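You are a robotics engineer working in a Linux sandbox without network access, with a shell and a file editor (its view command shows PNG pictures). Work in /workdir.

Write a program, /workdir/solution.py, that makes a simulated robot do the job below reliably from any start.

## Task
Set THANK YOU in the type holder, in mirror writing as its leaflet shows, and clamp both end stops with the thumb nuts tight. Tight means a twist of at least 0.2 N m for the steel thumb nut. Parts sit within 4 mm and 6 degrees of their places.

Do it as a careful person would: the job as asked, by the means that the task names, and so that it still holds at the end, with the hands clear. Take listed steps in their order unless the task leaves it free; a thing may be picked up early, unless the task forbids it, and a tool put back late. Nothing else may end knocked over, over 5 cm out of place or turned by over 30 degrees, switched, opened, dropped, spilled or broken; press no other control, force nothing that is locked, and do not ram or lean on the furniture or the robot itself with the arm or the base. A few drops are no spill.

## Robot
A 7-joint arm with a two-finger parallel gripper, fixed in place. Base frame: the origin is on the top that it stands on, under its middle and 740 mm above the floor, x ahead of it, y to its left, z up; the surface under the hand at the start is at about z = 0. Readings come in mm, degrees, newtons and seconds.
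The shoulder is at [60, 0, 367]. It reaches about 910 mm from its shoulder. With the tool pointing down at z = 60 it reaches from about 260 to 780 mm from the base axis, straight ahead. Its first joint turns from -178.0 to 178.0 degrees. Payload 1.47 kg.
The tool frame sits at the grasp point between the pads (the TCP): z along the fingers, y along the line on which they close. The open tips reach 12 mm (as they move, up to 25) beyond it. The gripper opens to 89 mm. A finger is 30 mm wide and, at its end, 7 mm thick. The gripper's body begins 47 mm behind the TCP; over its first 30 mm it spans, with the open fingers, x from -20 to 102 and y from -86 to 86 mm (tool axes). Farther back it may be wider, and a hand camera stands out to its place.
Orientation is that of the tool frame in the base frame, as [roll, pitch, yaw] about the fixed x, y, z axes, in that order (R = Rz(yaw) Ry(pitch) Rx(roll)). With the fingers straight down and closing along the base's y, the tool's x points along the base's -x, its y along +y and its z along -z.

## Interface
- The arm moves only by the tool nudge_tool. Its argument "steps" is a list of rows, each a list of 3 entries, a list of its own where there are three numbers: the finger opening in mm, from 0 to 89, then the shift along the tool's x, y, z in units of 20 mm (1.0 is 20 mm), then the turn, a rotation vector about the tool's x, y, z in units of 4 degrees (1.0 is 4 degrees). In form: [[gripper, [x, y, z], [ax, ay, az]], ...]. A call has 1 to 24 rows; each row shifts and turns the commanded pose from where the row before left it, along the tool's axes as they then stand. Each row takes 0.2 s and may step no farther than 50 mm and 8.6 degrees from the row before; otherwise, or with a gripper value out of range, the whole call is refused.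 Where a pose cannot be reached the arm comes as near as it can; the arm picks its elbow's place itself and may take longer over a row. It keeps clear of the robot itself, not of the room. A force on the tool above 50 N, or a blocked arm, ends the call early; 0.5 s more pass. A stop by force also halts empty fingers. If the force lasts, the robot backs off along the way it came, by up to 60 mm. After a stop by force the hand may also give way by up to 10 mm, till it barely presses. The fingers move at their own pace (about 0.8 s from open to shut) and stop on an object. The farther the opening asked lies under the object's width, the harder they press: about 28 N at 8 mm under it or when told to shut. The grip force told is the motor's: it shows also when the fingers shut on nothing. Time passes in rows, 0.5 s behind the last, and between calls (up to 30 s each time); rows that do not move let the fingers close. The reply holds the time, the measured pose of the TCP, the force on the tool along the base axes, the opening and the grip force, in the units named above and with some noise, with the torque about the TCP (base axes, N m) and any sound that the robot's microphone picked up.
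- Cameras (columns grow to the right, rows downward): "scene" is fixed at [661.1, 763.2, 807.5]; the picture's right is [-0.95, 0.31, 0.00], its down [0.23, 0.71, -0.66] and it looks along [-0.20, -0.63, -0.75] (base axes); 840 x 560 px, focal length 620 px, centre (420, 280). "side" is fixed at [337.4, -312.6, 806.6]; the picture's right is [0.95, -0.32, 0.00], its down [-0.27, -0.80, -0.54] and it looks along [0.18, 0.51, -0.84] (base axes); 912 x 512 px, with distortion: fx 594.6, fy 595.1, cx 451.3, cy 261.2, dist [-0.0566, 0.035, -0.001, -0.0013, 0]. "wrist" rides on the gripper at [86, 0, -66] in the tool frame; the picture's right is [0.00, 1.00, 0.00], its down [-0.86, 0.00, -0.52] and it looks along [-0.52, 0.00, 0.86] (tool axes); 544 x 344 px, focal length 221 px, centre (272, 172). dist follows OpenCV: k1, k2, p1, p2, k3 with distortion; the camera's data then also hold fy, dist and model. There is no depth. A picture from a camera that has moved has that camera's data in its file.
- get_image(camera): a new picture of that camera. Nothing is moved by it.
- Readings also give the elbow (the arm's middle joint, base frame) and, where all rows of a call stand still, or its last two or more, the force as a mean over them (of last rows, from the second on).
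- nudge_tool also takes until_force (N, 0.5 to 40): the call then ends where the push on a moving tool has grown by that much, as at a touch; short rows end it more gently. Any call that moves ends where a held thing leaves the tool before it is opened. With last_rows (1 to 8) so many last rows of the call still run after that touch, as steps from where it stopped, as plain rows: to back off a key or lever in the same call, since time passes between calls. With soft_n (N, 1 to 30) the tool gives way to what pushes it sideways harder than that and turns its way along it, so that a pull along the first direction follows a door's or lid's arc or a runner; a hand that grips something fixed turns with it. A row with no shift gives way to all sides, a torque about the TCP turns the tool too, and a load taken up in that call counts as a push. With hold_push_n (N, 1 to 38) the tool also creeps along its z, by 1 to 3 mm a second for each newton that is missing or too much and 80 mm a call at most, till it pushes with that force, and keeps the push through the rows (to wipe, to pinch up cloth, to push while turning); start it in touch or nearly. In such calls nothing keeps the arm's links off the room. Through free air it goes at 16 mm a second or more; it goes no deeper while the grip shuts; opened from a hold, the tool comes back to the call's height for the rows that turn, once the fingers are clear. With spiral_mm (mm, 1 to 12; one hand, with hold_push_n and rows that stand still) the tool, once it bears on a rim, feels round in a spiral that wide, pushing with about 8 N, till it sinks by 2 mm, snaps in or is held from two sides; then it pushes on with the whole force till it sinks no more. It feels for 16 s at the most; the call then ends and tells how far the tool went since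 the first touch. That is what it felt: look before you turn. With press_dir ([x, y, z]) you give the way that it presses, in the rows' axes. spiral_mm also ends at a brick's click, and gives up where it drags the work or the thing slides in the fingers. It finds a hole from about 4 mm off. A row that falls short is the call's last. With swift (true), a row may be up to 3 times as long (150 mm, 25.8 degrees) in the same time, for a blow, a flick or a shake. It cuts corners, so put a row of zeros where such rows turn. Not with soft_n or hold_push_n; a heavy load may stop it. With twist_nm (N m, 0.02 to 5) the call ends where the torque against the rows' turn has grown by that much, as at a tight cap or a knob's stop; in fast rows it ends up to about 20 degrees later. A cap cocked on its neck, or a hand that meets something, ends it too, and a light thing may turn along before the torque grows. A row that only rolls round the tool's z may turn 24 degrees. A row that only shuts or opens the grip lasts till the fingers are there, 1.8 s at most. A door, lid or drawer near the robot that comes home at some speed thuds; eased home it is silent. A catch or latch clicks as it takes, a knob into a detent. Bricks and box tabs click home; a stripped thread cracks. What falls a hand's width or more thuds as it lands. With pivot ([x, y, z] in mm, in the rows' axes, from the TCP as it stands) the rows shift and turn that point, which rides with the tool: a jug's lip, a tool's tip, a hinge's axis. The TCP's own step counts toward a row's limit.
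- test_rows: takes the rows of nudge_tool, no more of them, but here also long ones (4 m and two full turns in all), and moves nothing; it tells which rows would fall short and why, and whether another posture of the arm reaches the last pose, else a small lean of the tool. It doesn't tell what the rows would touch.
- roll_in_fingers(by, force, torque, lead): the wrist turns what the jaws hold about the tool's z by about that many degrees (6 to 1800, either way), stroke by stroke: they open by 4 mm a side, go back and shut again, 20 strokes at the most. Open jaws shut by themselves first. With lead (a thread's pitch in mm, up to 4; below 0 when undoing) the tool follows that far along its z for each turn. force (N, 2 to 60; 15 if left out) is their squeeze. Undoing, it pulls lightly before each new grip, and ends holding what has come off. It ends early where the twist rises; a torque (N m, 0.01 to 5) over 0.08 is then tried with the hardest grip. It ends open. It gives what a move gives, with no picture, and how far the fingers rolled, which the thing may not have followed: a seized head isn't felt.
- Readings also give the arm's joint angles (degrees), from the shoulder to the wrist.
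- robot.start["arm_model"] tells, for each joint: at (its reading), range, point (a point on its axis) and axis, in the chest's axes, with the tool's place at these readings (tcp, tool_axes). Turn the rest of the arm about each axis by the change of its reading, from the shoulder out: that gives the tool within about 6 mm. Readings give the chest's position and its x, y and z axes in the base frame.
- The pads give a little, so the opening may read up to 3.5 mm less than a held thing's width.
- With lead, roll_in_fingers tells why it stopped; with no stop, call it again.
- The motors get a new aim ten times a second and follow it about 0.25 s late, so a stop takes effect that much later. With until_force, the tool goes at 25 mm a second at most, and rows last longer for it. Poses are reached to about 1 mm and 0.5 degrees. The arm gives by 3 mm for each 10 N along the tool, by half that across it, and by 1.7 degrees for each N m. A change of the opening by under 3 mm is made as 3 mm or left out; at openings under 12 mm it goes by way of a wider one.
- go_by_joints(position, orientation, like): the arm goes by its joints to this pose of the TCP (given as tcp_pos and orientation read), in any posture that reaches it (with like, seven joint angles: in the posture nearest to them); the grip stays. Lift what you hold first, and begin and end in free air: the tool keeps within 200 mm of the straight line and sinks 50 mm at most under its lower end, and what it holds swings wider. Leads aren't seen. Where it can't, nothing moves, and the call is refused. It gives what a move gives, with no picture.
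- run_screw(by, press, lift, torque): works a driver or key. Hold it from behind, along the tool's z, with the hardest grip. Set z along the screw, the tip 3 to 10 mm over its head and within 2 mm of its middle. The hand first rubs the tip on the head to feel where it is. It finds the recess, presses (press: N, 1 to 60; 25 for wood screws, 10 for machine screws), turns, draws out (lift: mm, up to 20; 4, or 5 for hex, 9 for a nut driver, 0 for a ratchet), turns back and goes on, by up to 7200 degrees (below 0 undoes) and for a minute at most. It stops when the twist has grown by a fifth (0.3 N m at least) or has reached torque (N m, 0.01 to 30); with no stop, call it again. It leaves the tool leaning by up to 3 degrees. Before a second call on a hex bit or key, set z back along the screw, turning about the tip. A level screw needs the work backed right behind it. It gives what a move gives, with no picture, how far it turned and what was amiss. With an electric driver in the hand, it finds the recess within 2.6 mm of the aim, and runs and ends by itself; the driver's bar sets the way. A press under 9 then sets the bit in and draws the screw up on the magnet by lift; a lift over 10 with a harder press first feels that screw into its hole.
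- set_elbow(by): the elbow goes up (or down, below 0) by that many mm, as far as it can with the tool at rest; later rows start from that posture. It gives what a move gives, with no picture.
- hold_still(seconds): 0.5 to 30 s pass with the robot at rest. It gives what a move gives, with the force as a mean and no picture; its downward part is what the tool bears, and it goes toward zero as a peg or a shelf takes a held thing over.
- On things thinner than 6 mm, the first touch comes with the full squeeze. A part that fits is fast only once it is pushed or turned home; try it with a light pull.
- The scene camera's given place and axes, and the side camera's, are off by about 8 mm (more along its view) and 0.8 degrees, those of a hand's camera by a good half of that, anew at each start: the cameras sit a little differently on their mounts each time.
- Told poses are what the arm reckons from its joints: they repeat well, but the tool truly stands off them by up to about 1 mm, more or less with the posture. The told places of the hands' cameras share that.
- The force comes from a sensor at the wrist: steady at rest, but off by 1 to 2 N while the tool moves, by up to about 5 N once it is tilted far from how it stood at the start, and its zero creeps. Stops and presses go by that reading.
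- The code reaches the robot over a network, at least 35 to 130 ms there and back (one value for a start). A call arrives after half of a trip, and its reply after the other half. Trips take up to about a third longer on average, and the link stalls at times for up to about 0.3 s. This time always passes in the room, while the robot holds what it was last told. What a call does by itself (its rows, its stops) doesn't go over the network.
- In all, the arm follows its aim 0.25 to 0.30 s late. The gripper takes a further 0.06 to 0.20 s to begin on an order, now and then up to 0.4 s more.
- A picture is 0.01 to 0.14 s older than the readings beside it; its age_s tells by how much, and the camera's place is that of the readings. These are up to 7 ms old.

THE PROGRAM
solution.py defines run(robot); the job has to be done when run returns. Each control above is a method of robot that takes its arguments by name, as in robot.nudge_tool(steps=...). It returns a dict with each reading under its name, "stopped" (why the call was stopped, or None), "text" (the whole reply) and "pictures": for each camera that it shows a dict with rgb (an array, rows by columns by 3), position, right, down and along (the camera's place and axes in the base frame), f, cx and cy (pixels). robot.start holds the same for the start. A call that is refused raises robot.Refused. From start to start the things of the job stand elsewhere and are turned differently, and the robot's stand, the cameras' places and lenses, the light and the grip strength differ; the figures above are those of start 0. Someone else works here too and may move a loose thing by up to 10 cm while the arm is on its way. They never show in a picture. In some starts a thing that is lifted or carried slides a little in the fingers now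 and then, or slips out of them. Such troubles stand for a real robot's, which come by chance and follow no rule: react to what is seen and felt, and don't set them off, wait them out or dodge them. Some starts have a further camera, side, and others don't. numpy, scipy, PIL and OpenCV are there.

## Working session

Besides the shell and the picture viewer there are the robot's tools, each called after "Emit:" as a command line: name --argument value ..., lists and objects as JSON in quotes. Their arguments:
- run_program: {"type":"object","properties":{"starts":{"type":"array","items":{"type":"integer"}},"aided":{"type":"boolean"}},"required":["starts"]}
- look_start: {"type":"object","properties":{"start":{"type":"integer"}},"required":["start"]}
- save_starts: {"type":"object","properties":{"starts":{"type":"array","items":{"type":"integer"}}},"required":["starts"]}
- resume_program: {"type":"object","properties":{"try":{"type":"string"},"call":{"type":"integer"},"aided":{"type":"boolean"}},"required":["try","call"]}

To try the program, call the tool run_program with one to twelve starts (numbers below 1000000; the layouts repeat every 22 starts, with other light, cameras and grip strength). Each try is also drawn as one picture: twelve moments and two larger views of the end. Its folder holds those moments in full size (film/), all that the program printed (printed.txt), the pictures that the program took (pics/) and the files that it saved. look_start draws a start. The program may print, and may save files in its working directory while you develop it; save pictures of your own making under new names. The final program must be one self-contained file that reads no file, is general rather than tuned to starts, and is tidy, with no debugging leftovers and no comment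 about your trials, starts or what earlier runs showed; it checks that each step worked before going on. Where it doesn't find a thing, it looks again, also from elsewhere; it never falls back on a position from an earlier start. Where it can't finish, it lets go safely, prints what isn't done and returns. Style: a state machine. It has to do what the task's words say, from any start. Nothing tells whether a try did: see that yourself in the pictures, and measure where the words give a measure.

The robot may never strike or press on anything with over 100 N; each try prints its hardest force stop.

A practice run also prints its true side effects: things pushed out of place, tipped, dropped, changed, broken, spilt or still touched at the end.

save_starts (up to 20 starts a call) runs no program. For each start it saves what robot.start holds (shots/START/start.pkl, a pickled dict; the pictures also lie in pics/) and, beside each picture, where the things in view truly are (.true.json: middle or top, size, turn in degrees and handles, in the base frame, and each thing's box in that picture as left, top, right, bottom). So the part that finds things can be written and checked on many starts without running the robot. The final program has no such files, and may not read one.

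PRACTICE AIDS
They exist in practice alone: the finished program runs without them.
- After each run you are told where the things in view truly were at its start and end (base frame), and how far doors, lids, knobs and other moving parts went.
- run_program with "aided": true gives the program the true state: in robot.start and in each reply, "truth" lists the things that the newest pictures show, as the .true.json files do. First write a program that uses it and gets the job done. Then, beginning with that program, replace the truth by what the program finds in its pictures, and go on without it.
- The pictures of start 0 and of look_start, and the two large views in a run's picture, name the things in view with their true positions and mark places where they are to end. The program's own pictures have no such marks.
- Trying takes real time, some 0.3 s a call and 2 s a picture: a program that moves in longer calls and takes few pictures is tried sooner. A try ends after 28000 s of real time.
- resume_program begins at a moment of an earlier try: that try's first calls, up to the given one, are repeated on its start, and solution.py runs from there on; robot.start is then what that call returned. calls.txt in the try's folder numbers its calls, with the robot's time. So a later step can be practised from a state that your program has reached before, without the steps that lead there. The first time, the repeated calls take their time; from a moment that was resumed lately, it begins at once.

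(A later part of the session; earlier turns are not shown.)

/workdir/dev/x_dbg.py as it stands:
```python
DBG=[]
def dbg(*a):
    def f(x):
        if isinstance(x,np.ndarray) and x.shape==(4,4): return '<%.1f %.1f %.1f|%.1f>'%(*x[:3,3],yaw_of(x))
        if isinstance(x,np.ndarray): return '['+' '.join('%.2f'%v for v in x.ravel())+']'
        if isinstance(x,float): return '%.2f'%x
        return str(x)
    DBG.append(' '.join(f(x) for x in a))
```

```bash
cd /workdir && cat dev/src/65_room.py dev/src/70_plans.py
```

```text
# ---------------------------------------------------------------- what is known of the table

GOOD_FIT = dict.fromkeys(GLYPHS, 0.42) | dict(space=0.36, stop=0.6, nut=0.6)
FAIR_FIT = 0.8


class Room:
    def __init__(self):
        self.leaflet = None
        self.holder = None
        self.things = []
        self.built = []
        self.heights = np.zeros((MAP_CELLS, MAP_CELLS), np.float32)

    def fixed(self):
        """(name, pose) of the holder's pieces and of what has been set in it."""
        return [] if self.holder is None else [(name, self.holder @ at) for name, at in HOLDER_PIECES + self.built]

    def solids(self, but=None, holder=True):
        """(name, pose) of all that is known in detail, except for what stands at the pose `but`."""
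        known = (self.fixed() if holder else []) + [(thing.name, thing.pose) for thing in self.things if thing.name]
        return [(name, pose) for name, pose in known if but is None or norm((pose - but)[:3, 3]) > 6]

    def obstacles(self, but=None, holder=True):
        length, width = LEAFLET_SIZE
        blocks = [block(self.leaflet @ LEAFLET_FACE @ shift(length / 2, 0, -15), (length, width, 30), 10),
                  block(self.leaflet @ shift(700, 0, 500), (1000, 4000, 2000), 5)]
        blocks += [block(flat(*thing.pose[:2, 3]), (0, 0, 10), 20) for thing in self.things if thing.name is None]
        blocks += [block(pose, SIZES[name], 2) for name, pose in self.solids(but, holder)]
        return Obstacles(blocks, self.heights)

    def map_clutter(self, views):
        """Bounds the height of all large things without a model: there is nothing where bare table shows through."""
        axis = (np.arange(MAP_CELLS) - MAP_CELLS // 2) * MAP_CELL
        cells = grid(axis, axis, (0,))
        heights = np.full(len(cells), 280, np.float32)
        for level in (200, 150, 110, 80, 55, 30, 0):
            heights[sum(view.sample(view.table, cells + level * Z) for view in views) > 0] = level
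        known = ((self.holder, (170, 70)), (self.leaflet @ shift(50, 0, 0), (100, 240)), (shift(0, 40, 0), (190, 225)))
        for pose, half in known:
            heights[(abs(apply(inverse(pose), cells)[:, :2]) < half).all(1)] = 0
        self.heights = cv2.morphologyEx(heights.reshape(MAP_CELLS, -1), cv2.MORPH_OPEN, np.ones((7, 7)))

    def measure(self, view, name, pose):
        """The misfit and the pose of a part that should stand about at `pose`."""
        pixels = view.mask(apply(pose, body(name)), 5)
        if (pixels & view.usable).sum() < 200:
            return np.inf, pose
        return settle([Patch(view, pixels, self.solids(but=pose))], name, pose)

    def forget_gone(self, view):
        """Strikes off the things in whose place the picture shows bare table."""
        probes = grid((-3, 3), (-3, 3), (0, 5))
        self.things = [thing for thing in self.things if not view.sample(view.table, thing.pose[:3, 3] + probes).all()]

    def notice(self, view):
        """Brings the list of upright loose things up to date with a picture."""
        self.forget_gone(view)
        holder = view.covered(self.fixed(), 3)
        for blob, spot in blobs(view, ~view.table & ~holder):
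            halo = grown(blob, 2)
            if (norm(spot[:2] - SHOULDER) > 900 or self.heights[map_cells(spot[None])] > 0
                    or (halo & ~view.usable).any() or halo[[0, -1]].any() or halo[:, [0, -1]].any()):
                continue
            there = [thing for thing in self.things if view.sample(halo, thing.pose[:3, 3])]
            distance = norm(spot - view.place)
            plain = distance < 250 and view.place[2] > 0.62 * distance
            if plain and not any(thing.name for thing in there) and self.read(view, blob, there):
                continue
            if not there and (view.brass[blob].mean() > 0.5 or not (halo & holder).any()):
                self.things.append(Thing(None, shift(spot)))

    def read(self, view, blob, there):
        """Lists the part that a blob shows, in place of what was thought to be there; False if it isn't plain."""
        readings = recognise(Patch(view, grown(blob, 4), self.solids()))
        score, pose, name = readings[0]
        rival = min(entry[0] for entry in readings if entry[2] != name)
        dbg('    read', name, pose, score, rival)  #D
        if score > GOOD_FIT[name] or rival < 1.15 * score:
            return False
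        self.things = [thing for thing in self.things if thing not in there and gap(thing.pose, pose) > 13
                       and not (thing.name == name and name in GLYPHS)] + [Thing(name, pose)]
        return True

    def strays(self, view, name):
        """The pixels of lumps that nothing known accounts for, and whose colour suits the part."""
        solids = self.solids()
        parts = view.covered([solid for solid in solids if solid[0] in (*GLYPHS, "space", "stop", "nut")], 3)
        line = view.covered([solid for solid in solids if solid[0] in (*GLYPHS, "space")], -2)
        odd = np.where(view.covered(self.fixed(), 2), view.brass | view.black, ~view.table) & ~parts
        odd |= line & (view.grey if name == "nut" else view.black & ~grown(view.brass, 4))
        found = np.zeros_like(odd)
        for blob, _ in blobs(view, odd):
            if (view.brass[blob].mean() > 0.2) == (name not in ("stop", "nut")):
                found |= blob
        return found

    def find_stray(self, views, name, near, reach):
        """The point within reach at which most pictures show a stray part, or None."""
        across = np.arange(-reach, reach, 2 + reach / 100)
        points = grid(across + near[0], across + near[1], (7, 12, 18, 25, 32, 40, 50))
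        points = points[self.heights[map_cells(points)] == 0]
        votes = sum(view.sample(cv2.GaussianBlur(self.strays(view, name).astype(np.float32), (0, 0),
                                                 6 * view.focal / view.place[2]), points) for view in views)
        dbg('  stray', points[votes.argmax()], votes.max())  #D
        return points[votes.argmax()] if votes.max() > 0.55 else None

    def examine(self, views, name, spot):
        """The misfit and the pose of a part that lies near a point, any way up."""
        radius = norm(SIZES[name]) / 2 + 4
        ball = spot + radius * Rotation.create_group("I").apply((0.36, 0.48, 0.8))
        masks = [(view, view.mask(ball)) for view in views]
        patches = [Patch(view, mask, self.solids()) for view, mask in masks if (mask & view.usable).sum() > 300]
        return locate(patches, name, spot) if patches else (np.inf, None)
# ---------------------------------------------------------------- grasps and places

APPROACH = 50
TIP = finger_reach(21)
TILTS = (0, 15, -15, 25, -25, 35, -35, 45, 55)
TWO_WAY = ("N", "O", "space")

# A way to take a part: the tool's pose in the part's frame, the opening and the joints for the approach,
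# and the hand's tilt at which the part stands level on the table again.
Grasp = collections.namedtuple("Grasp", "tool opening joints lean")


def backed_off(pose, by):
    return pose @ shift(0, 0, -by)


def lifted(pose, by):
    return shift(0, 0, by) @ pose


def approach(pose):
    return [backed_off(pose, by) for by in (APPROACH, 25, 12, 0)]


def setting_grasps(name):
    """Tool poses, in the part's frame, with which it can be set into the holder."""
    width, _, height = SIZES[name]
    if name == "nut":
        return [shift(0, 0, 3 + TIP - height / 2) @ hand_down(heading) for heading in range(0, 360, 30)]
    if name == "stop":
        return [shift(STOP_HOLE - 3, 0, 6.2 + TIP - height / 2) @ hand_down(heading) for heading in (0, 180)]
    # The fingers are wider than a type; they stand out only on the side where the line is still open.
    grasps = [shift(width / 2 - 16.5, 0, 10.2 + TIP - height / 2) @ hand_down(heading) for heading in (0, 180)]
    return grasps + [turn(Z, 180) @ grasp for grasp in grasps if name in TWO_WAY]


def hover_height(name, place):
    """How far above its place a part is clear of all that is in the holder."""
    return 50 - (place[2, 3] - SIZES[name][2] / 2)


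def width_across(name, tool):
    return np.ptp(body(name) @ tool[:3, 1])


def on_table(name, tool, lean):
    """The pose of a part so held, standing on the table at the origin under a hand of this tilt."""
    pose = hand_down(0, lean) @ inverse(tool)
    return shift(-pose[:2, 3], -apply(pose, body(name))[:, 2].min()) @ pose


def release_tilt(lean):
    """The nearest tilt that the table leaves room for; the part tips the rest of the way by itself."""
    return np.clip(lean, min(TILTS), max(TILTS))


def hand_frames(thing):
    """(cost, tool pose at the part's middle in its frame) for all ways in which the fingers might close on it."""
    nut = thing.name == "nut"
    axes = [apply(turn(Z, angle), X) for angle in range(0, 360, 15)] if nut else [X, -X, Y, -Y, Z, -Z]
    for axis, skew in itertools.product(axes, (0,) if nut else (0, 15, -15, 28, -28)):
        across = apply(turn(Z, skew), thing.pose[:3, :3] @ axis)
        if abs(across[2]) > 0.65:
            continue
        down = (across[2] * across - Z) / np.sqrt(1 - across[2] ** 2)
        frame = np.eye(4)
        frame[:3, :3] = thing.pose[:3, :3].T @ np.c_[np.cross(across, down), across, down]
        for tilt in TILTS:
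            cost = abs(tilt) + 2 * abs(skew) + 100 * abs(across[2]) + max(width_across(thing.name, frame) - 30, 0)
            yield cost, frame @ turn(Y, tilt)


def leans(name, tool):
    """(cost, tilt of the hand) for each face on which a part so held can be put down."""
    for up in (Z, -Z) if name == "nut" else (X, -X, Y, -Y, Z, -Z):
        x, y, z = up @ tool[:3, :3]
        lean = np.degrees(np.arctan2(x, -z))
        short = abs(lean - release_tilt(lean))
        if abs(y) < 0.25 and short < 22:
            yield 400 * turns_to_right(name, hand_down(0, lean) @ inverse(tool)) + 0.3 * abs(lean) + 3 * short, lean


class Planner:
    def __init__(self, arm, room):
        self.arm, self.room = arm, room

    def seats(self, name, place, tool, holder=None):
        """(pose of the part, joints above it) for each way to set a part so held into its place."""
        holder = self.room.holder if holder is None else holder
        obstacles = self.room.obstacles(holder=False)
        spins = (180 * (name in TWO_WAY and tool[0, 3] > 0),)
        for spin in (-yaw_of(tool), 180 - yaw_of(tool)) if name == "nut" else spins:
            seat = place @ turn(Z, spin)
            hand = holder @ seat @ tool
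            sweep = range(0, 360, 15) if name == "nut" else ()
            if all(obstacles.hand_clear(hand @ turn(Z, angle), 37) for angle in sweep):
                joints = self.arm.posture([lifted(hand, hover_height(name, place)), hand], obstacles, 32)
                if joints is not None:
                    yield seat, joints

    def workable(self, holder):
        """True if all the rest can be set with the holder standing so."""
        return all(any(any(self.seats(name, place, tool, holder)) for tool in setting_grasps(name)[:2])
                   for name, place in list(jobs())[len(self.room.built):][::-1])

    def reach_for(self, thing, tool, obstacles, lean=0):
        """The grasp with this tool pose, if the hand can come in to it and shut."""
        width, hand = width_across(thing.name, tool), thing.pose @ tool
        if obstacles.hand_clear(hand, width):
            for opening in (width + 16, width + 10, width + 6):
                joints = self.arm.posture(approach(hand), obstacles, opening)
                if joints is not None:
                    return Grasp(tool, opening, joints, lean)
        return None

    def direct_grasps(self, thing, place):
        """Grasps that take the part straight into the holder, best first."""
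        obstacles, found = self.room.obstacles(but=thing.pose), []
        for tool in setting_grasps(thing.name) if thing.standing() else ():
            grasp = self.reach_for(thing, tool, obstacles)
            seat = grasp and next(self.seats(thing.name, place, tool), None)
            if seat:
                wrists = np.array([grasp.joints[6], seat[1][6]])
                cost = 0.3 * self.arm.effort(grasp.joints) + 4 * np.maximum(abs(wrists) - 120, 0).sum()
                # With the camera on a stop's outer side the holder's end is in the picture.
                found.append((cost - 5 * grasp.opening - 200 * (thing.name == "stop") * tool[0, 0], grasp))
        return [grasp for _, grasp in sorted(found, key=lambda entry: entry[0])]

    def fetching_grasps(self, thing):
        """Any grasps, also with a leaning hand, that can bring the part to a better spot or right it; best first."""
        name, obstacles = thing.name, self.room.obstacles(but=thing.pose)
        asides = (0, 4, -4, 9, -9) + (18, -18, 26, -26) * (name == "stop")
        options = [(cost + more + 2 * abs(aside), frame @ shift(aside, 0, 0), lean)
                   for cost, frame in hand_frames(thing) for more, lean in leans(name, frame) for aside in asides]
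        for _, frame, lean in sorted(options, key=lambda entry: entry[0]):
            for depth in (8, 5.5, 3.5, 1.5, -0.5, -2.5):
                tool = frame @ shift(0, 0, depth - TIP)
                x, _, z = apply(inverse(tool), body(name, 7)).T
                if ((abs(x) < 15) & (z < TIP)).mean() < 0.2:
                    break
                fingers = hand_points(round(width_across(name, tool)))
                put_down = on_table(name, tool, release_tilt(lean)) @ tool
                if clear_of(apply(put_down, fingers), [TABLE]) and obstacles.clear(apply(thing.pose @ tool, fingers)):
                    grasp = self.reach_for(thing, tool, obstacles, lean)
                    if grasp and grasp.joints[3] > 25 and abs(grasp.joints[6]) < 160:
                        yield grasp
                    break

    def free_spots(self, near, room_around):
        """Points of bare table that are well clear of everything, the nearest first."""
        obstacles = self.room.obstacles()
        spots = grid(np.arange(-200, 750, 25), np.arange(-650, 700, 25), (8,))
        out = norm(spots[:, :2] - SHOULDER, axis=1)
        spots = spots[(out > 280) & (out < 620)]
        around = grid(*[(-room_around, 0, room_around)] * 2, (0,))
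        for spot in spots[np.argsort(norm(spots[:, :2] - near[:2, 3], axis=1))]:
            if obstacles.clear(spot[None], room_around, [PLATE]) and obstacles.clear(spot + around):
                yield spot

    def set_downs(self, name, grasp, place):
        """(pose of the hand, joints above it) to put the held part on the table where it can be taken better."""
        obstacles, heading = self.room.obstacles(), yaw_of(self.arm.pose)
        level, released = (on_table(name, grasp.tool, lean) for lean in (grasp.lean, release_tilt(grasp.lean)))
        upright = turns_to_right(name, level) == 0
        spots = itertools.chain(*(itertools.islice(self.free_spots(self.arm.pose, room), 0, 120, 3) for room in (55, 38)))
        for spot in spots:
            for spin in (0, 30, -30, 60, -60, 90, -90, 135, -135, 180):
                there = flat(*spot[:2], heading + spin)
                hand = there @ released @ grasp.tool
                joints = self.arm.posture([lifted(hand, 35), *approach(hand)[::-1]], obstacles, self.arm.width + 10)
                if joints is not None and abs(joints[6]) < 150 and (
                        not upright or self.direct_grasps(Thing(name, there @ level), place)):
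                    yield lifted(hand, 35), joints
                    break

    def pulls(self):
        """Ways to draw the holder by a stud to where it can be worked on: (tool pose, joints, pull), shortest first."""
        holder, obstacles = self.room.holder, self.room.obstacles(holder=False)
        footprint = grid(np.linspace(-1, 1, 23) * HOLDER_SIZE[0] / 2, np.linspace(-1, 1, 6) * HOLDER_SIZE[1] / 2, (9,))
        options = []
        for end, length, angle in itertools.product((0, 180), range(15, 130, 12), range(0, 360, 20)):
            pull = apply(turn(Z, angle), length * X)
            # Drawn by one stud, the holder trails like a cart whose axle lies 175 mm from that stud.
            stages = [holder @ turn(Z, end) @ shift(STUD_X * X + share * pull)
                      @ turn(Z, np.degrees(np.arctan2(share * pull[1], 175 + share * pull[0])))
                      @ shift(-STUD_X * X) @ turn(Z, end) for share in (0.5, 1)]
            change = max(gap(stages[1], holder) / 50, abs(wrap(yaw_of(stages[1]) - yaw_of(holder))) / 30)
            options.append((change, end, apply(turn(Z, yaw_of(holder) + end), pull), stages))
        for _, end, pull, stages in sorted(options, key=lambda entry: entry[0]):
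            if not all(obstacles.clear(apply(stage, footprint), 2) for stage in stages):
                continue
            if not all(self.workable(shift(sway, 0) @ stages[1]) for sway in ((0, 0), (5, 5), (5, -5), (-5, 5), (-5, -5))):
                continue
            stud = apply(holder @ turn(Z, end), (STUD_X, 0, 24))
            for tilt, heading in itertools.product((0, -12, 12), range(0, 360, 30)):
                tool = shift(stud) @ hand_down(heading, tilt) @ shift(0, 0, -TIP)
                joints = self.arm.posture([*approach(tool), shift(pull) @ tool], obstacles, 20)
                if joints is not None and abs(joints[6]) < 140:
                    yield tool, joints, pull
                    break
```

```bash
cd /workdir && cat dev/src/80_job.py dev/x_tap.py dev/build.py
```

```text
# ---------------------------------------------------------------- the job

ATTEMPTS = 9
NUT_TORQUE = 0.35


class Job:
    """The state machine: each state is a method that returns the next one."""

    def __init__(self, robot):
        self.arm, self.room = Arm(robot), Room()
        self.planner = Planner(self.arm, self.room)
        self.todo = list(jobs())
        self.overviews = []
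        self.setbacks = 0
        self.thing = self.grasp = self.seat = None

    def run(self):
        state = self.survey
        try:
            while state is not None:
                dbg(state.__name__, self.todo[0][0] if self.todo else '', self.arm.pose)  #D
                globals().get('STATE', [0])[0] = state.__name__ + ' ' + (self.todo[0][0] if self.todo else '')  #D
                state = state()
        except (Stuck, self.arm.robot.Refused) as reason:
            self.give_up(reason)

    # ------------------------------------------------------------ helpers

    def setback(self, reason, state):
        """Counts something that didn't work, and goes on with the state that mends it."""
        dbg('! setback', self.todo[0][0] if self.todo else '', reason)  #D
        self.setbacks += 1
        if self.setbacks > ATTEMPTS:
            raise Stuck(reason)
        return state

    def go(self, options):
        """Goes to the first of these (pose, joints) that there is a way to."""
        obstacles = self.room.obstacles()
        return any(self.arm.travel(pose, joints, obstacles) for pose, joints in itertools.islice(options, 6))

    def view_of(self, target, distance, headings=range(0, 360, 30)):
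        if self.go(self.arm.viewpoints(target, distance, self.room.obstacles(), headings)):
            return self.arm.look()
        return None

    def sweep(self):
        """Pictures of the whole work place from high up; each sweep is taken from other places."""
        ahead = apply(self.room.leaflet, 96 * X)[:2] - SHOULDER
        bearings = np.degrees(np.arctan2(ahead[1], ahead[0])) + np.linspace(-62, 62, 5)
        radius = (420, 480, 360)[self.setbacks % 3]
        views = []
        for index in sorted(range(5), reverse=self.arm.joints[0] > bearings[2]):
            poses = [shift(SHOULDER, 0) @ turn(Z, np.clip(bearings[index], -limit, limit)) @ shift(radius, 0, 330)
                     @ hand_down(-90 if index > 2 else 90, 18) for limit in (112, 100, 88)]
            postures = [(pose, self.arm.posture([pose], self.room.obstacles(), self.arm.width)) for pose in poses]
            if self.go(entry for entry in postures if entry[1] is not None):
                views.append(self.arm.look())
        return views

    def measure_holder(self, near):
        """Finds the holder anew from above; False if it isn't seen."""
        views = [self.view_of(near[:3, 3], distance, yaw_of(near) + np.array(headings))
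                 for distance, headings in ((300, range(0, 360, 30)), (220, (60, 90, 120, 240, 270, 300)))]
        views = [view for view in views if view is not None]
        holder = find_holder(views)[0] if views else None
        for view in views:
            holder = holder if holder is None else fit_holder(view, holder, (16, 8, 3))
        if holder is not None:
            self.room.holder = holder @ turn(Z, 180 * (holder[:3, 0] @ near[:3, 0] < 0))
        return holder is not None

    def held_pose(self, view):
        """Where the picture shows the held part, in the tool frame, and how well it fits."""
        name, expected = self.thing.name, self.arm.pose @ inverse(self.grasp)
        patch = Patch(view, view.mask(apply(expected, corners(SIZES[name])), 3), on_table=False)
        pose, misfit = patch.fit(name, lambda v: self.arm.pose @ shift(v[0], v[1], 0) @ inverse(self.grasp), 2)
        return inverse(self.arm.pose) @ pose, misfit

    def holding(self):
        return -3.5 < self.arm.width - width_across(self.thing.name, self.grasp) < 2

    def let_go(self):
        self.arm.grip(width_across(self.thing.name, self.grasp) + 10)
        self.arm.load = None
        self.arm.slide(backed_off(self.arm.aim, APPROACH))

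    # ------------------------------------------------------------ getting to know the table

    def survey(self):
        self.arm.slide(lifted(self.arm.aim, max(0, 330 - self.arm.pose[2, 3])), 40)
        self.arm.grip(37)
        scene = View(self.arm.robot.get_image(camera="scene")["pictures"]["scene"])
        self.room.leaflet, score = find_leaflet([scene])
        dbg('  leaflet', self.room.leaflet, score)  #D
        if score < 0.5:
            self.arm.slide(turn(Z, -20 * np.sign(self.arm.pose[1, 3])) @ self.arm.aim)
            return self.setback("the leaflet was not found", self.survey)
        self.overviews = self.sweep()
        self.room.holder, score = find_holder(self.overviews) if self.overviews else (None, 0)
        dbg('  holder', self.room.holder, score, len(self.overviews))  #D
        if score < 0.06:
            self.room.holder = None
            return self.setback("the holder was not found", self.survey)
        return self.calibrate

    def calibrate(self):
        holder, views = self.room.holder, []
        for x, y, heading, distance in ((70, 0, 90, 230), (0, 60, 0, 200), (-70, 0, 270, 230), (0, -60, 180, 200)):
            headings = yaw_of(holder) + heading + np.array([0, 25, -25])
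            views.append(self.view_of(apply(holder, (x, y, 12)), distance + 15 * self.setbacks, headings))
        views = [view for view in views if view is not None]
        mount, holder, error = calibrate(views, holder) if len(views) > 2 else (None, None, np.inf)
        dbg('  calibrated', mount, holder, error, len(views))  #D
        if error > 0.8:
            return self.setback("the holder could not be measured", self.survey)
        self.arm.mount, self.room.holder = mount, holder
        for view in self.overviews:
            view.remount(mount)
        self.room.leaflet = find_leaflet(self.overviews, self.room.leaflet)[0]
        self.room.map_clutter(self.overviews + views)
        for view in self.overviews + views:
            self.room.notice(view)
        dbg('  leaflet', self.room.leaflet, 'things', [(t.name, t.pose[:2, 3].round().tolist()) for t in self.room.things])  #D
        return self.inspect

    def inspect(self):
        """Looks from close by at the next thing that isn't known yet."""
        unknown = [thing for thing in self.room.things if thing.name is None and thing.looks < 3]
        if not unknown:
            dbg('  things', [(t.name, t.pose[:2, 3].round().tolist()) for t in self.room.things])  #D
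            return self.make_room
        thing = min(unknown, key=lambda thing: gap(thing.pose, self.arm.pose))
        headings = yaw_of(self.arm.pose) + np.arange(90, 271, 30) if thing.looks else range(0, 360, 30)
        thing.looks += 1
        view = self.view_of(thing.pose[:3, 3], 190 - 20 * thing.looks, headings)
        if view is not None:
            self.room.notice(view)
            dbg('  look at', thing.pose, thing.looks, ''.join((t.name or '?')[0] for t in self.room.things))  #D
        return self.inspect

    def make_room(self):
        """Draws the holder by a stud to where the hand can work on all of it, if it has to."""
        if self.planner.workable(self.room.holder):
            return self.choose
        for tool, joints, pull in itertools.islice(self.planner.pulls(), 4):
            self.arm.grip(20)
            if self.go([(backed_off(tool, APPROACH), joints)]):
                break
        else:
            raise Stuck("the holder stands where the hand cannot work on it")
        dbg('! pull', tool, pull)  #D
        if self.arm.slide(tool, 5, until_force=8):
            self.arm.grip(0)
            self.arm.slide(shift(pull) @ tool, 3)
            self.arm.grip(20)
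        self.arm.slide(backed_off(self.arm.aim, APPROACH))
        self.arm.grip(37)
        if not self.measure_holder(self.room.holder):
            raise Stuck("the holder was lost from sight")
        return self.setback("the holder could not be drawn clear", self.make_room)

    # ------------------------------------------------------------ fetching a part

    def choose(self):
        if not self.todo:
            return self.finish
        name = self.todo[0][0]
        known = [thing for thing in self.room.things if thing.name == name]
        if not known:
            return self.search
        self.thing = min(known, key=lambda thing: gap(thing.pose, self.arm.pose))
        return self.pick

    def search(self):
        """Looks all over the table for a part that is not where it was seen."""
        for thing in self.room.things:
            thing.looks = 0
        for view in self.sweep():
            self.room.notice(view)
        return self.setback(f"the {self.todo[0][0]} was not found", self.inspect)

    def pick(self):
        thing, (name, place) = self.thing, self.todo[0]
        obstacles = self.room.obstacles(without=thing)
        direct = self.planner.direct_grasps(thing, place, obstacles)
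        for grasp, opening, joints in (direct or self.planner.fetching_grasps(thing, obstacles))[:4]:
            if abs(opening - self.arm.opening) > 1:
                self.arm.grip(opening)
            if self.go([(backed_off(thing.pose @ grasp, APPROACH), joints)]):
                break
        else:
            thing.name, thing.looks = None, 0
            return self.setback(f"the {name} cannot be reached", self.inspect)
        view, before = self.arm.look(), thing.pose
        if not self.room.remeasure(view, thing):
            thing.name, thing.looks = None, 0
            self.room.notice(view)
            return self.setback(f"the {name} is no longer where it was seen", self.inspect)
        dbg('  remeasured', inverse(before) @ thing.pose, 'direct', bool(direct), opening)  #D
        if gap(before, thing.pose) > 3 or norm(turn_between(before, thing.pose)) > 6:
            return self.setback(f"the {name} keeps moving", self.pick)
        tool = thing.pose @ grasp
        self.arm.slide(backed_off(tool, 26))
        if not self.arm.slide(tool, 5, until_force=6):
            self.arm.slide(backed_off(tool, APPROACH))
            return self.setback(f"the fingers met something above the {name}", self.pick)
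        self.grasp = grasp
        self.arm.grip(width_across(name, grasp) - 8)
        dbg('  gripped', self.arm.width, inverse(tool) @ self.arm.pose)  #D
        if not self.holding():
            self.arm.grip(opening)
            self.arm.slide(backed_off(tool, APPROACH))
            return self.setback(f"the {name} could not be gripped", self.pick)
        held, misfit = self.held_pose(self.arm.look())  #D
        dbg('  in hand', held[:3, 3] - inverse(grasp)[:3, 3], misfit)  #D
        self.room.things.remove(thing)
        self.arm.load = apply(inverse(grasp), corners(SIZES[name]))
        self.arm.slide(lifted(tool, 45), 12)
        return self.carry if direct else self.set_down

    def set_down(self):
        """Puts the held part on a free spot, from where it can be taken with a better grasp."""
        thing, (name, place) = self.thing, self.todo[0]
        for pose, joints in itertools.islice(self.planner.set_downs(name, thing.pose, self.grasp, place), 4):
            if self.go([(lifted(pose @ self.grasp, 40), joints)]):
                break
        else:
            raise Stuck(f"there is no free spot for the {name}")
        if not self.holding():
            return self.lost
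        self.arm.slide(lifted(pose @ self.grasp, 12))
        self.arm.slide(lifted(pose @ self.grasp, -2), 1.5, until_force=3)
        self.let_go()
        thing.pose = pose
        self.room.things.append(thing)
        return self.pick

    def lost(self):
        self.arm.load = None
        self.arm.grip(37)
        return self.setback(f"the {self.thing.name} slipped out of the fingers", self.search)

    # ------------------------------------------------------------ setting it

    def carry(self):
        """Brings the part above its place, and measures both."""
        name, place = self.todo[0]
        if not self.holding():
            return self.lost
        seats = sorted(self.planner.seats(name, place, self.grasp), key=lambda entry: abs(entry[1][6]))
        for self.seat, joints in seats:
            if self.go([(lifted(self.room.holder @ self.seat @ self.grasp, hover_height(name, place)), joints)]):
                break
        else:
            return self.setback(f"there is no way to the place of the {name}", self.set_down)
        if not self.holding():
            return self.lost
        view = self.arm.look()
        held, misfit = self.held_pose(view)
        dbg('  in hand', held[:3, 3] - inverse(self.grasp)[:3, 3], misfit, self.arm.width)  #D
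        view.usable &= ~view.mask(apply(self.arm.pose, self.arm.load), 4)
        holder = fit_holder(view, self.room.holder)
        dbg('  holder', None if holder is None else inverse(self.room.holder) @ holder)  #D
        if holder is None or gap(holder, self.room.holder) > 3:
            if not self.measure_holder(self.room.holder):
                raise Stuck("the holder was lost from sight")
            return self.setback("the holder keeps moving", self.carry)
        self.room.holder = holder
        return {"stop": self.insert_stop, "nut": self.insert_nut}.get(name, self.insert_type)

    def tool_at(self, x=0.0, y=0.0, z=0.0, yaw=0.0):
        """The tool's pose for the part standing so far off its place, along the axes of that place."""
        place = self.todo[0][1]
        return self.room.holder @ place @ flat(x, y, yaw, z) @ inverse(place) @ self.seat @ self.grasp

    def off_place(self):
        """How far the held part is from its place, along the axes of that place."""
        return (inverse(self.room.holder @ self.todo[0][1]) @ self.arm.pose @ inverse(self.grasp))[:3, 3]

    def insert_type(self):
        """Lowers a type into the channel a little short of the line, then slides it up to its neighbour."""
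        self.arm.slide(self.tool_at(x=-4, z=30))
        for side in (0, 0.6, -0.6, 1.2, -1.2, 1.8, -1.8):
            self.arm.slide(self.tool_at(-4, side, 11), 8)
            dbg('  above', self.off_place())  #D
            self.arm.slide(self.tool_at(-4, side, -2), 1, until_force=4)
            dbg('  down', side, self.off_place(), self.arm.force)  #D
            if self.off_place()[2] < 3:
                break
        else:
            self.arm.slide(self.tool_at(x=-4, z=30))
            return self.setback("a type does not go into the channel", self.set_down)
        self.arm.slide(self.tool_at(0, side, self.off_place()[2] + 0.3), 1)
        dbg('  slid', self.off_place(), self.arm.force)  #D
        self.let_go()
        return self.check

    def insert_stop(self):
        self.arm.slide(self.tool_at(x=3, z=38))
        self.arm.slide(self.tool_at(x=3, z=28), 4)
        for x, y in [(0, 0)] + [apply(turn(Z, angle), out * X)[:2] for out in (0.8, 1.6) for angle in range(0, 360, 60)]:
            self.arm.slide(self.tool_at(x, y, 28), 4)
            dbg('  above', self.off_place())  #D
            self.arm.slide(self.tool_at(x, y, -2), 1.3, until_force=8)
            dbg('  down', x, y, self.off_place(), self.arm.force)  #D
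            if self.off_place()[2] < 2:
                break
        else:
            self.arm.slide(self.tool_at(z=38))
            return self.setback("a stop does not go over its stud", self.set_down)
        self.let_go()
        return self.check

    def insert_nut(self):
        for x, y in [(0, 0)] + [apply(turn(Z, angle), out * X)[:2] for out in (0.8, 1.6) for angle in range(0, 360, 60)]:
            self.arm.slide(self.tool_at(x, y, 13), 5)
            dbg('  above', self.off_place())  #D
            self.arm.slide(self.tool_at(x, y, 2), 1, until_force=4)
            dbg('  down', x, y, self.off_place(), self.arm.force)  #D
            if self.off_place()[2] < 7.5:
                return self.tighten
        self.arm.slide(self.tool_at(z=23))
        return self.setback("a nut does not go onto its stud", self.set_down)

    def tighten(self):
        height = self.off_place()[2]
        self.arm.rows([[self.arm.opening, [0, 0, 0], [0, 0, 0]]] * 6, hold_push_n=6)
        for _ in range(6):
            reply = self.arm.read(self.arm.robot.roll_in_fingers(by=900, force=15, torque=NUT_TORQUE, lead=1.0))
            dbg('  rolled', reply.get('fingers rolled'), self.off_place(), self.arm.width)  #D
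            if self.arm.stopped:
                break
            height = max(height - reply["fingers rolled"] / 360, 1)
            self.arm.aim = self.arm.pose
            self.arm.opening = self.arm.width
            self.arm.slide(shift(self.tool_at(z=height)[:3, 3] - self.arm.pose[:3, 3]) @ self.arm.pose)
        tight = "torque asked" in (self.arm.stopped or "") and self.off_place()[2] < 3.5
        self.arm.aim = self.arm.pose
        self.let_go()
        if not tight:
            raise Stuck("a nut did not come tight")
        return self.check

    def check(self):
        self.arm.look()
        self.room.built.append(self.todo.pop(0))
        self.setbacks = 0
        return self.choose

    def finish(self):
        self.view_of(self.room.holder[:3, 3], 200, yaw_of(self.room.holder) + np.array([90, 270]))
        print("THANK YOU is set and both end stops are clamped.")

    def give_up(self, reason):
        print(f"Not done: {', '.join(name for name, _ in self.todo)}; {reason}.")


def run(robot):
    Job(robot).run()
import pickle,traceback,time
LOG=[]; SEEN=set()
class Tap:
    def __init__(s,r): s.r=r; s.start=r.start; s.Refused=r.Refused; s.last=r.start; s.n=0; s.job=None
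    def __getattr__(s,n):
        def f(**k):
            s.n+=1
            try: r=getattr(s.r,n)(**k)
            except s.r.Refused as e: dbg('  REFUSED',n,str(e)[:150]); raise
            if n=='get_image':
                p=dict(r['pictures'][k['camera']]); p['png']=cv2.imencode('.png',p.pop('rgb'))[1]
                LOG.append(dict(pic=p,truth=r.get('truth'),tag=STATE[0],cam=k['camera'],mount=s.job.arm.mount.copy(),holder=s.job.room.holder,grasp=s.job.grasp,
                    st={a:b for a,b in s.last.items() if a not in('pictures','truth','arm_model')}))
                dbg('  pic',len(LOG)-1,'call',s.n)
            elif 'tcp_pos' in r:
                s.last=r
                if r['stopped']: dbg('  stopped',n,r['stopped'][:62],r['tcp_pos'],r['wrist_force'])
                ks=set(r)-SEEN
                if ks and s.n>1: dbg('  NEWKEYS',{k:str(r[k])[:100] for k in ks})
                SEEN.update(r)
                if 'hear' in r['text'] or 'sound' in r['text']: dbg('  SOUND',[l for l in r['text'].split('\n') if 'hear' in l or 'sound' in l])
            return r
        return f
STATE=['']
def run(robot):
    tap=Tap(robot); job=tap.job=Job(tap)
    try: job.run()
    except Exception: traceback.print_exc(); dbg(traceback.format_exc())
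    dbg('END clock',tap.last['clock'],'calls',tap.n,'pics',len(LOG),'cpu',time.process_time())
    pickle.dump(LOG,open('log.pkl','wb')); open('dbg.txt','w').write('\n'.join(DBG)+'\n')
    print('\n'.join(l[:160] for l in DBG if l.startswith('!')or l.startswith('END'))[-900:])
import glob,sys,re
def build(extra=(),out='/workdir/dev/sol.py',debug=True):
    s=''.join(open(f).read().rstrip('\n')+'\n\n\n' for f in sorted(glob.glob('/workdir/dev/src/*.py')))
    s=s.rstrip('\n')+'\n'
    if not debug: s=''.join(l for l in s.splitlines(True) if not l.rstrip().endswith('#D'))
    for e in extra: s+='\n\n'+open('/workdir/dev/'+e).read()
    open(out,'w').write(s)
if __name__=='__main__':
    build(['x_dbg.py'])
    if len(sys.argv)>1:
        ex=[e for e in sys.argv[1:] if e!='-']
        build((['x_dbg.py'] if ex else [])+ex,'/workdir/solution.py',bool(ex))
```

```bash
cd /workdir && cat dev/x_e1.py dev/x_dbg.py dev/t11.py dev/ut.py dev/m2.py dev/tr.py dev/t12.py dev/t13.py; ls runs | tail -30
```

```text
def run(robot):
    arm=Arm(robot); arm.opening=13; R=[None]
    def rows(r,**k): R[0]=arm.read(robot.nudge_tool(steps=r,**k))
    nom=arm.pose@shift(0,-0.9,38)
    def p(t): print(t,(inverse(nom)@arm.pose)[:3,3].round(1),turn_between(nom,arm.pose).round(1),(arm.force@nom[:3,:3]).round(1),arm.stopped and arm.stopped[:150])
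    for x,y in ((0,0),(0,1.5),(1.5,0),(-1,-1.5),(2.5,1)):
        arm.slide(nom@shift(x,y,-29),5); p(('at',x,y))
        t=R[0]['clock'] if R[0] else 0
        arm.slide(nom@shift(x,y,-20),1,until_force=3); p('  touch')
        rows([[13,[0,0,0],[0,0,0]]]*4,hold_push_n=8,spiral_mm=4); p('  spiral'); 
        if x==y==0: print(R[0]['text'][:500])
        arm.aim=arm.pose
        arm.slide(arm.pose@shift(0,0,30),1.5,until_force=10); p('  down')
        arm.aim=arm.pose; d=(inverse(nom)@arm.pose)[2,3]
        arm.slide(arm.pose@shift(0,0,-29-d),3)
DBG=[]
def dbg(*a):
    def f(x):
        if isinstance(x,np.ndarray) and x.shape==(4,4): return '<%.1f %.1f %.1f|%.1f>'%(*x[:3,3],yaw_of(x))
        if isinstance(x,np.ndarray): return '['+' '.join('%.2f'%v for v in x.ravel())+']'
        if isinstance(x,float): return '%.2f'%x
        return str(x)
    DBG.append(' '.join(f(x) for x in a))
from ut import *
from lay import LAY
LF=pickle.load(open('dev/leaf.pkl','rb'))
class Fake:
    Refused=KeyError
def setup(s):
    f=Fake(); f.start=pickle.load(open(f'shots/{s}/start.pkl','rb')); arm=Arm(f); arm.width=37; room=Room(); room.leaflet=LF[s]
    for t in LAY[s]:
        n=short(t['name'])
        if n=='holder': room.holder=flat(*t['centre'][:2],t['yaw'])
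        elif n: room.things.append(Thing(n,flat(*t['centre'][:2],t['yaw'],SIZES[n][2]/2)))
    return arm,room,Planner(arm,room)
if __name__=='__main__':
  for s in eval(sys.argv[1]):
    t0=time.time(); arm,room,pl=setup(s); out=[]; h0=room.holder
    if not pl.workable(room.holder):
        p=next(pl.pulls(),None); out.append(f'PULL {None if p is None else (p[0][:3,3].round(),p[2].round())}')
        if p is not None:
            end=0 if norm(apply(h0,STUD_X*X)[:2]-p[0][:2,3])<60 else 180; pull=apply(turn(Z,-yaw_of(h0)-end),p[2])
            room.holder=h0@turn(Z,end)@shift(STUD_X*X+pull)@turn(Z,np.degrees(np.arctan2(pull[1],175+pull[0])))@shift(-STUD_X*X)@turn(Z,end); out.append(str(xyy(inverse(h0)@room.holder).round()))
    for name,place in jobs():
        th=[t for t in room.things if t.name==name][0]
        if not arm.viewpoints(th.pose[:3,3],170,room.obstacles()): out.append(name+':noview')
        g=next(iter(pl.direct_grasps(th,place)),None)
        if not g:
            g=next(pl.fetching_grasps(th),None)
            if not g: out.append(f'{name}:NONE{th.pose[:2,3]}'); room.things.remove(th); continue
            tool=th.pose@g.tool; arm.pose=tool; room.things.remove(th); arm.width=width_across(name,g.tool); sd=next(pl.set_downs(name,g,place),None); room.things.append(th); arm.width=37
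            out.append(f'{name}:t{np.degrees(np.arcsin(tool[2,0])):.0f}s{wrap(yaw_of(g.tool),90) if name!="nut" else 0:.0f}o{g.opening-width_across(name,g.tool):.0f}'+('' if sd else ' NOSPOT'))
        arm.width=g.opening; r=arm.route(g.joints,room.obstacles())
        if r is None: out.append(name+':NOROUTE')
        arm.joints=g.joints; room.things.remove(th); arm.width=21
        se=[x for gg in setting_grasps(name)[:2] for x in pl.seats(name,place,gg)]
        if se:
            r=arm.route(se[0][1],room.obstacles())
            if r is None: out.append(name+':NOROUTE2')
            arm.joints=se[0][1]
        room.built.append((name,place)); arm.width=37
    print(s,' '.join(out),round(time.time()-t0),flush=True)
import sys,pickle,time,glob; sys.path.insert(0,'/workdir/dev')
from sol import *
from mont import mont,load
np.set_printoptions(precision=2,suppress=True,linewidth=200)
def short(n):
    return n[7].upper() if n.startswith('letter') else 'stop' if 'stop' in n else 'nut' if 'nut' in n else 'space' if 'space' in n else 'holder' if 'holder' in n else None
def toolpose(d):
    p=shift(d['st']['tcp_pos']); p[:3,:3]=Rotation.from_euler('xyz',d['st']['orientation'],degrees=True).as_matrix(); return p
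def mkview(d,mount=np.zeros(6)):
    v=View(d['pic'],mount)
    if 'st' in d:
        for piece in hand_pieces(d['st']['gripper_width'])[:6]: v.usable&=~v.mask(apply(toolpose(d),piece),5 if mount.any() else 20)
    return v
def xyy(p): return np.r_[p[:2,3],yaw_of(p)]
# python3 dev/m2.py cols scale crop run:idx,idx ...
import sys; sys.path.insert(0,'/workdir/dev')
from mont import *
import glob
ims=[]; crop=eval(sys.argv[3])
for a in sys.argv[4:]:
    r,idx=a.split(':'); L=load(glob.glob('/workdir/runs/'+r.replace('_','_start'))[0])
    for i in eval('['+idx+']'):
        im=L[i]['pic']['rgb'][:,:,::-1].copy()
        if crop: im=im[crop[1]:crop[3],crop[0]:crop[2]].copy()
        sc=float(sys.argv[2]); im=cv2.resize(im,None,fx=sc,fy=sc,interpolation=cv2.INTER_CUBIC if sc>1 else cv2.INTER_AREA)
        cv2.putText(im,f"{r} {i} {L[i]['tag']}",(3,12),0,.4,(0,0,255),1); ims.append(im)
mont(ims,int(sys.argv[1]),'/workdir/dev/a.png')
# track changes of truth
import sys; sys.path.insert(0,'/workdir/dev')
from ut import *
for r in sys.argv[1:]:
    L=pickle.load(open(glob.glob('/workdir/runs/'+r.replace('_','_start'))[0]+'/log.pkl','rb')); seen=set(); print(r)
    for i,d in enumerate(L):
        for t in d['truth'] or []:
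            n=short(t['name'])
            if n and n!='holder' and not d['tag'].startswith('carry') and (t['tilt']>5 or abs(t['foot_top_z'][0])>1 and t['foot_top_z'][0] not in (12,20,26,27,19,11)):
                k=(n,tuple(np.round(np.array(t['centre'])/4)))
                if k not in seen: seen.add(k); print('  ',i,d['tag'],n,t['centre'],t['size'],'yaw',t['yaw'],'tilt',t['tilt'],t['foot_top_z'])
# misfit statistics of the new Patch on logged pick / carry / check pictures
from ut import *
def truth_solids(d,skip):
    out=[]
    for t in d['truth']:
        n=short(t['name'])
        if n and n!='holder' and t is not skip and t['tilt']<3: out.append((n,flat(*t['centre'][:2],t['yaw'],t['foot_top_z'][0]+SIZES[n][2]/2)))
    return out+[(n,d['holder']@p) for n,p in HOLDER_PIECES]
import collections
R=collections.defaultdict(list)
for r in sys.argv[1:]:
    L=load(glob.glob('/workdir/runs/'+r.replace('_','_start'))[0])
    for i,d in enumerate(L):
        st,_,name=d['tag'].partition(' ')
        if st not in('pick','carry','check'): continue
        v=mkview(d,d['mount']); tp=toolpose(d); ts=[t for t in d['truth'] if short(t['name'])==name]
        if not ts: continue
        t=min(ts,key=lambda t:norm(np.array(t['centre'])-apply(tp,(0,0,45)))); kind=name if len(name)>1 else 'L'
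        if d['st']['gripper_width']<27 and d['grasp'] is not None and st!='check':
            ex=tp@inverse(d['grasp']); pa=Patch(v,v.mask(apply(ex,body(name)),4),truth_solids(d,t))
            c=shift(inverse(d['grasp'])[:3,3])
            f=lambda x: tp@shift(x[0],x[1],0)@c@turn(Y,2*x[2])@inverse(c)@inverse(d['grasp'])
            m,p=fit([pa],name,f,3); e=(inverse(tp)@p)[:3,3]-c[:3,3]; pit=(turn_between(ex,p)@d['grasp'][:3,:3])[1]
            if st=='pick': ref=(e,pit); R['grip',kind].append((m,e[0],e[1],pit))
            else:
                R['hover',kind].append((m,e[0]-ref[0][0],e[1]-ref[0][1],pit-ref[1]))
                if abs(e[0]-ref[0][0])>1 or abs(pit-ref[1])>3: print(r,i,name,R['hover',kind][-1])
        else:
            p0=flat(*t['centre'][:2],t['yaw'],t['foot_top_z'][0]+SIZES[name][2]/2)
            pa=Patch(v,v.mask(apply(p0,body(name)),5),truth_solids(d,t)); m,p=settle([pa],name,p0)
            R[st,kind].append((m,*xyy(inverse(p0)@p)))
for k in sorted(R):
    a=np.array(R[k]); print(k,len(a),'misfit med %.2f max %.2f'%(np.median(a[:,0]),a[:,0].max()),'rms',np.sqrt((a[:,1:]**2).mean(0)),'max',abs(a[:,1:]).max(0))
from ut import *
def edges(view):
    g=cv2.GaussianBlur(np.sqrt(view.rgb),(0,0),0.8)
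    return np.sqrt(norm(cv2.Sobel(g,cv2.CV_32F,0,1),axis=2))
for r in sys.argv[1:]:
    L=load(glob.glob('/workdir/runs/'+r.replace('_','_start'))[0]); out=[]
    for i,d in enumerate(L):
        st,_,name=d['tag'].partition(' ')
        if st!='carry': continue
        a=L[i-1]; va=mkview(a,a['mount']); vb=mkview(d,d['mount'])
        rows,cols=np.nonzero(va.mask(apply(toolpose(a)@inverse(d['grasp']),body(name)),1)&va.usable)
        ea,eb=edges(va)[rows,cols],edges(vb)
        sc=np.array([np.corrcoef(ea,eb[rows+s,cols])[0,1] for s in range(-15,16)])
        out.append(f"{name}:{sc.argmax()-15}/{sc.max():.2f}")
    print(r,' '.join(out))
003_start9
004_start0
005_start0
006_start0
007_start0
009_start0
010_start0
011_start7
012_start7
013_start0
013_start15
013_start8
014_start0
015_start24
015_start26
015_start28
015_start29
015_start30
015_start31
016_start26
017_start26
018_start26
019_start26
020_start26
021_start29
```

```bash
cd /workdir && sed -n 1,60p runs/014_start0/dbg.txt | cut -c1-200; tail -50 runs/014_start0/dbg.txt | cut -c1-200; cat runs/021*/dbg.txt | cut -c1-200 | tail -60
```

```text
survey T <390.4 329.1 307.8|180.0>
  pic 0 call 3
  leaflet <619.0 -62.0 0.0|-42.0> 1.00
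  pic 1 call 5
  pic 2 call 7
  pic 3 call 9
  pic 4 call 11
  pic 5 call 13
  holder <481.0 138.0 0.0|45.8> 0.19 5
calibrate T <180.0 -400.8 329.6|16.7>
  pic 6 call 16
  pic 7 call 18
  pic 8 call 20
  pic 9 call 22
  calibrated [-5.47 -1.26 4.16 -0.70 -0.38 -0.12] <488.5 148.6 0.0|45.0> 0.22 4
  leaflet <633.0 -42.0 0.0|-44.0> things [(None, [276.0, -9.0]), (None, [533.0, 397.0]), (None, [245.0, 56.0]), (None, [379.0, -85.0]), (None, [282.0, -100.0]), (None, [540.0, 11.0]), (None, [736.0, 1
inspect T <532.3 119.2 136.3|-109.4>
  pic 10 call 24
  look at <540.1 11.5 10.0|0.0> 1 ??????????UnsYsH
inspect T <556.9 39.7 105.3|-119.8>
  pic 11 call 26
  look at <469.2 -123.6 10.0|0.0> 1 ?????????UsYsHsn
inspect T <498.2 -107.2 106.2|-150.2>
  pic 12 call 28
  look at <379.1 -84.6 10.0|0.0> 1 ???????UsYsHnVNs
inspect T <407.9 -67.5 105.7|-150.0>
  pic 13 call 30
  look at <281.6 -100.4 10.0|0.0> 1 ?????UsYsHnNsRVO
inspect T <310.3 -83.6 105.9|-150.0>
  pic 14 call 32
  look at <636.2 236.8 10.0|0.0> 1 ???UsYsHnNsRVOEn
inspect T <606.9 252.8 106.0|-30.0>
  pic 15 call 34
  look at <532.6 397.0 10.0|0.0> 1 ??UsYsHnNsRVOEnT
inspect T <500.5 395.6 105.9|0.1>
  pic 16 call 36
  look at <762.2 398.1 10.0|0.0> 1 ?UsYsHnNsRVOEnTK
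inspect T <709.9 366.6 90.5|30.0>
  pic 17 call 38
  look at <736.2 137.2 10.0|0.0> 1 UsYsHnNsRVOETKAn
inspect T <704.3 136.1 105.4|-0.1>
  things [('U', [474.0, 245.0]), ('stop', [560.0, 93.0]), ('Y', [394.0, 149.0]), ('stop', [540.0, 12.0]), ('H', [483.0, 34.0]), ('nut', [441.0, -10.0]), ('N', [380.0, -82.0]), ('space', [468.0, -121.0
make_room T <704.3 136.1 105.4|-0.1>
choose T <704.3 136.1 105.4|-0.1>
pick T <704.3 136.1 105.4|-0.1>
  pic 18 call 40
  misfit 0.21
  remeasured <0.0 -0.2 0.0|-0.1> direct True 37.00
  gripped 21.10 <0.2 -0.5 -0.4|-0.1>
  pic 19 call 44
  in hand [-0.72 -0.41 0.00] 0.31
carry T <522.8 396.1 80.4|-8.6>
  pic 20 call 47
  in hand [-0.46 -0.63 0.00] 0.30 21.10
  holder <0.2 0.5 0.0|0.0>
insert_type T <529.9 189.8 85.9|45.0>
  above [-4.22 0.04 11.44]
  stopped nudge_tool stopped in row 13: the force on the tool changed by as much as was asked; the commanded pose now lies on the row's line, as far along as the tool got [527.4, 188.4, 56.3] [-0.3, -
  down 0 [-3.34 0.11 0.52] [-0.30 -0.10 0.20]
  slid [-0.96 0.32 1.04] [-0.40 -0.10 -0.90]
  gripped 25.20 <0.2 0.4 0.1|-0.1>
  pic 69 call 265
  in hand [-0.75 -0.25 -0.00] 0.25
carry nut <441.3 -8.4 73.3|-119.9>
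  pic 70 call 268
  in hand [0.42 -0.43 0.00] 0.72 25.20
  holder <0.6 0.2 0.0|-0.1>
insert_nut nut <569.3 229.7 78.3|45.0>
  above [0.34 0.12 12.83]
  stopped nudge_tool stopped in row 7: the force on the tool changed by as much as was asked; the commanded pose now lies on the row's line, as far along as the tool got [569.6, 230.4, 64.8] [-0.5, -1
  down 0 0 [0.16 -0.03 9.23] [-0.50 -1.30 -1.00]
  above [0.28 -0.02 13.13]
  stopped nudge_tool stopped in row 9: the force on the tool changed by as much as was asked; the commanded pose now lies on the row's line, as far along as the tool got [569.2, 229.9, 61.8] [-0.6, -1
  down 0.80 0.00 [-0.28 -0.02 6.23] [-0.60 -1.30 0.00]
tighten nut <569.2 229.9 61.8|44.9>
  rolled 900.00 [-0.35 0.08 2.83] 38.40
  rolled 900.00 [-0.32 -0.08 -0.57] 38.40
  rolled 631.00 [-1.48 -0.60 -1.97] 38.80
  stopped roll_in_fingers the twist at the wrist rose to the torque asked for [569.3, 229.7, 52.2] [0.0, -1.4, -0.3]
  rolled 104.00 [-0.43 -0.24 -3.37] 38.80
check nut <569.1 229.5 101.6|-40.6>
  pic 71 call 280
choose nut <569.1 229.5 101.6|-40.6>
pick nut <569.1 229.5 101.6|-40.6>
  pic 72 call 283
  misfit 0.20
  remeasured <0.4 1.4 0.0|0.0> direct True 42
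  gripped 26.00 <0.4 -0.3 0.1|-0.4>
  pic 73 call 287
  in hand [-0.80 -0.52 -0.00] 0.25
carry nut <635.2 236.3 73.4|-59.6>
  pic 74 call 290
  in hand [-0.08 -0.18 0.00] 0.72 26.00
  holder <0.0 -0.4 0.0|-0.0>
insert_nut nut <406.7 67.8 78.4|44.9>
  above [-0.19 -0.40 12.53]
  stopped nudge_tool stopped in row 8: the force on the tool changed by as much as was asked; the commanded pose now lies on the row's line, as far along as the tool got [407.3, 67.6, 61.7] [-0.3, -1.
  down 0 0 [0.13 -0.04 6.13] [-0.30 -1.40 -0.20]
tighten nut <407.3 67.6 61.7|44.8>
  rolled 900.00 [0.03 -0.28 3.33] 38.80
  rolled 900.00 [0.49 -0.43 1.13] 38.80
  rolled 659.00 [0.56 -0.50 1.03] 38.40
  stopped roll_in_fingers the twist at the wrist rose to the torque asked for [407.4, 67.2, 57.7] [0.0, -1.3, 0.4]
  rolled 397.00 [0.81 -0.05 2.13] 38.80
check nut <408.5 67.7 107.9|-111.3>
  pic 75 call 300
choose  <408.5 67.7 107.9|-111.3>
finish  <408.5 67.7 107.9|-111.3>
  pic 76 call 302
END clock 843.40 calls 302 pics 77 cpu 13.46cat: 'runs/021*/dbg.txt': No such file or directory
```

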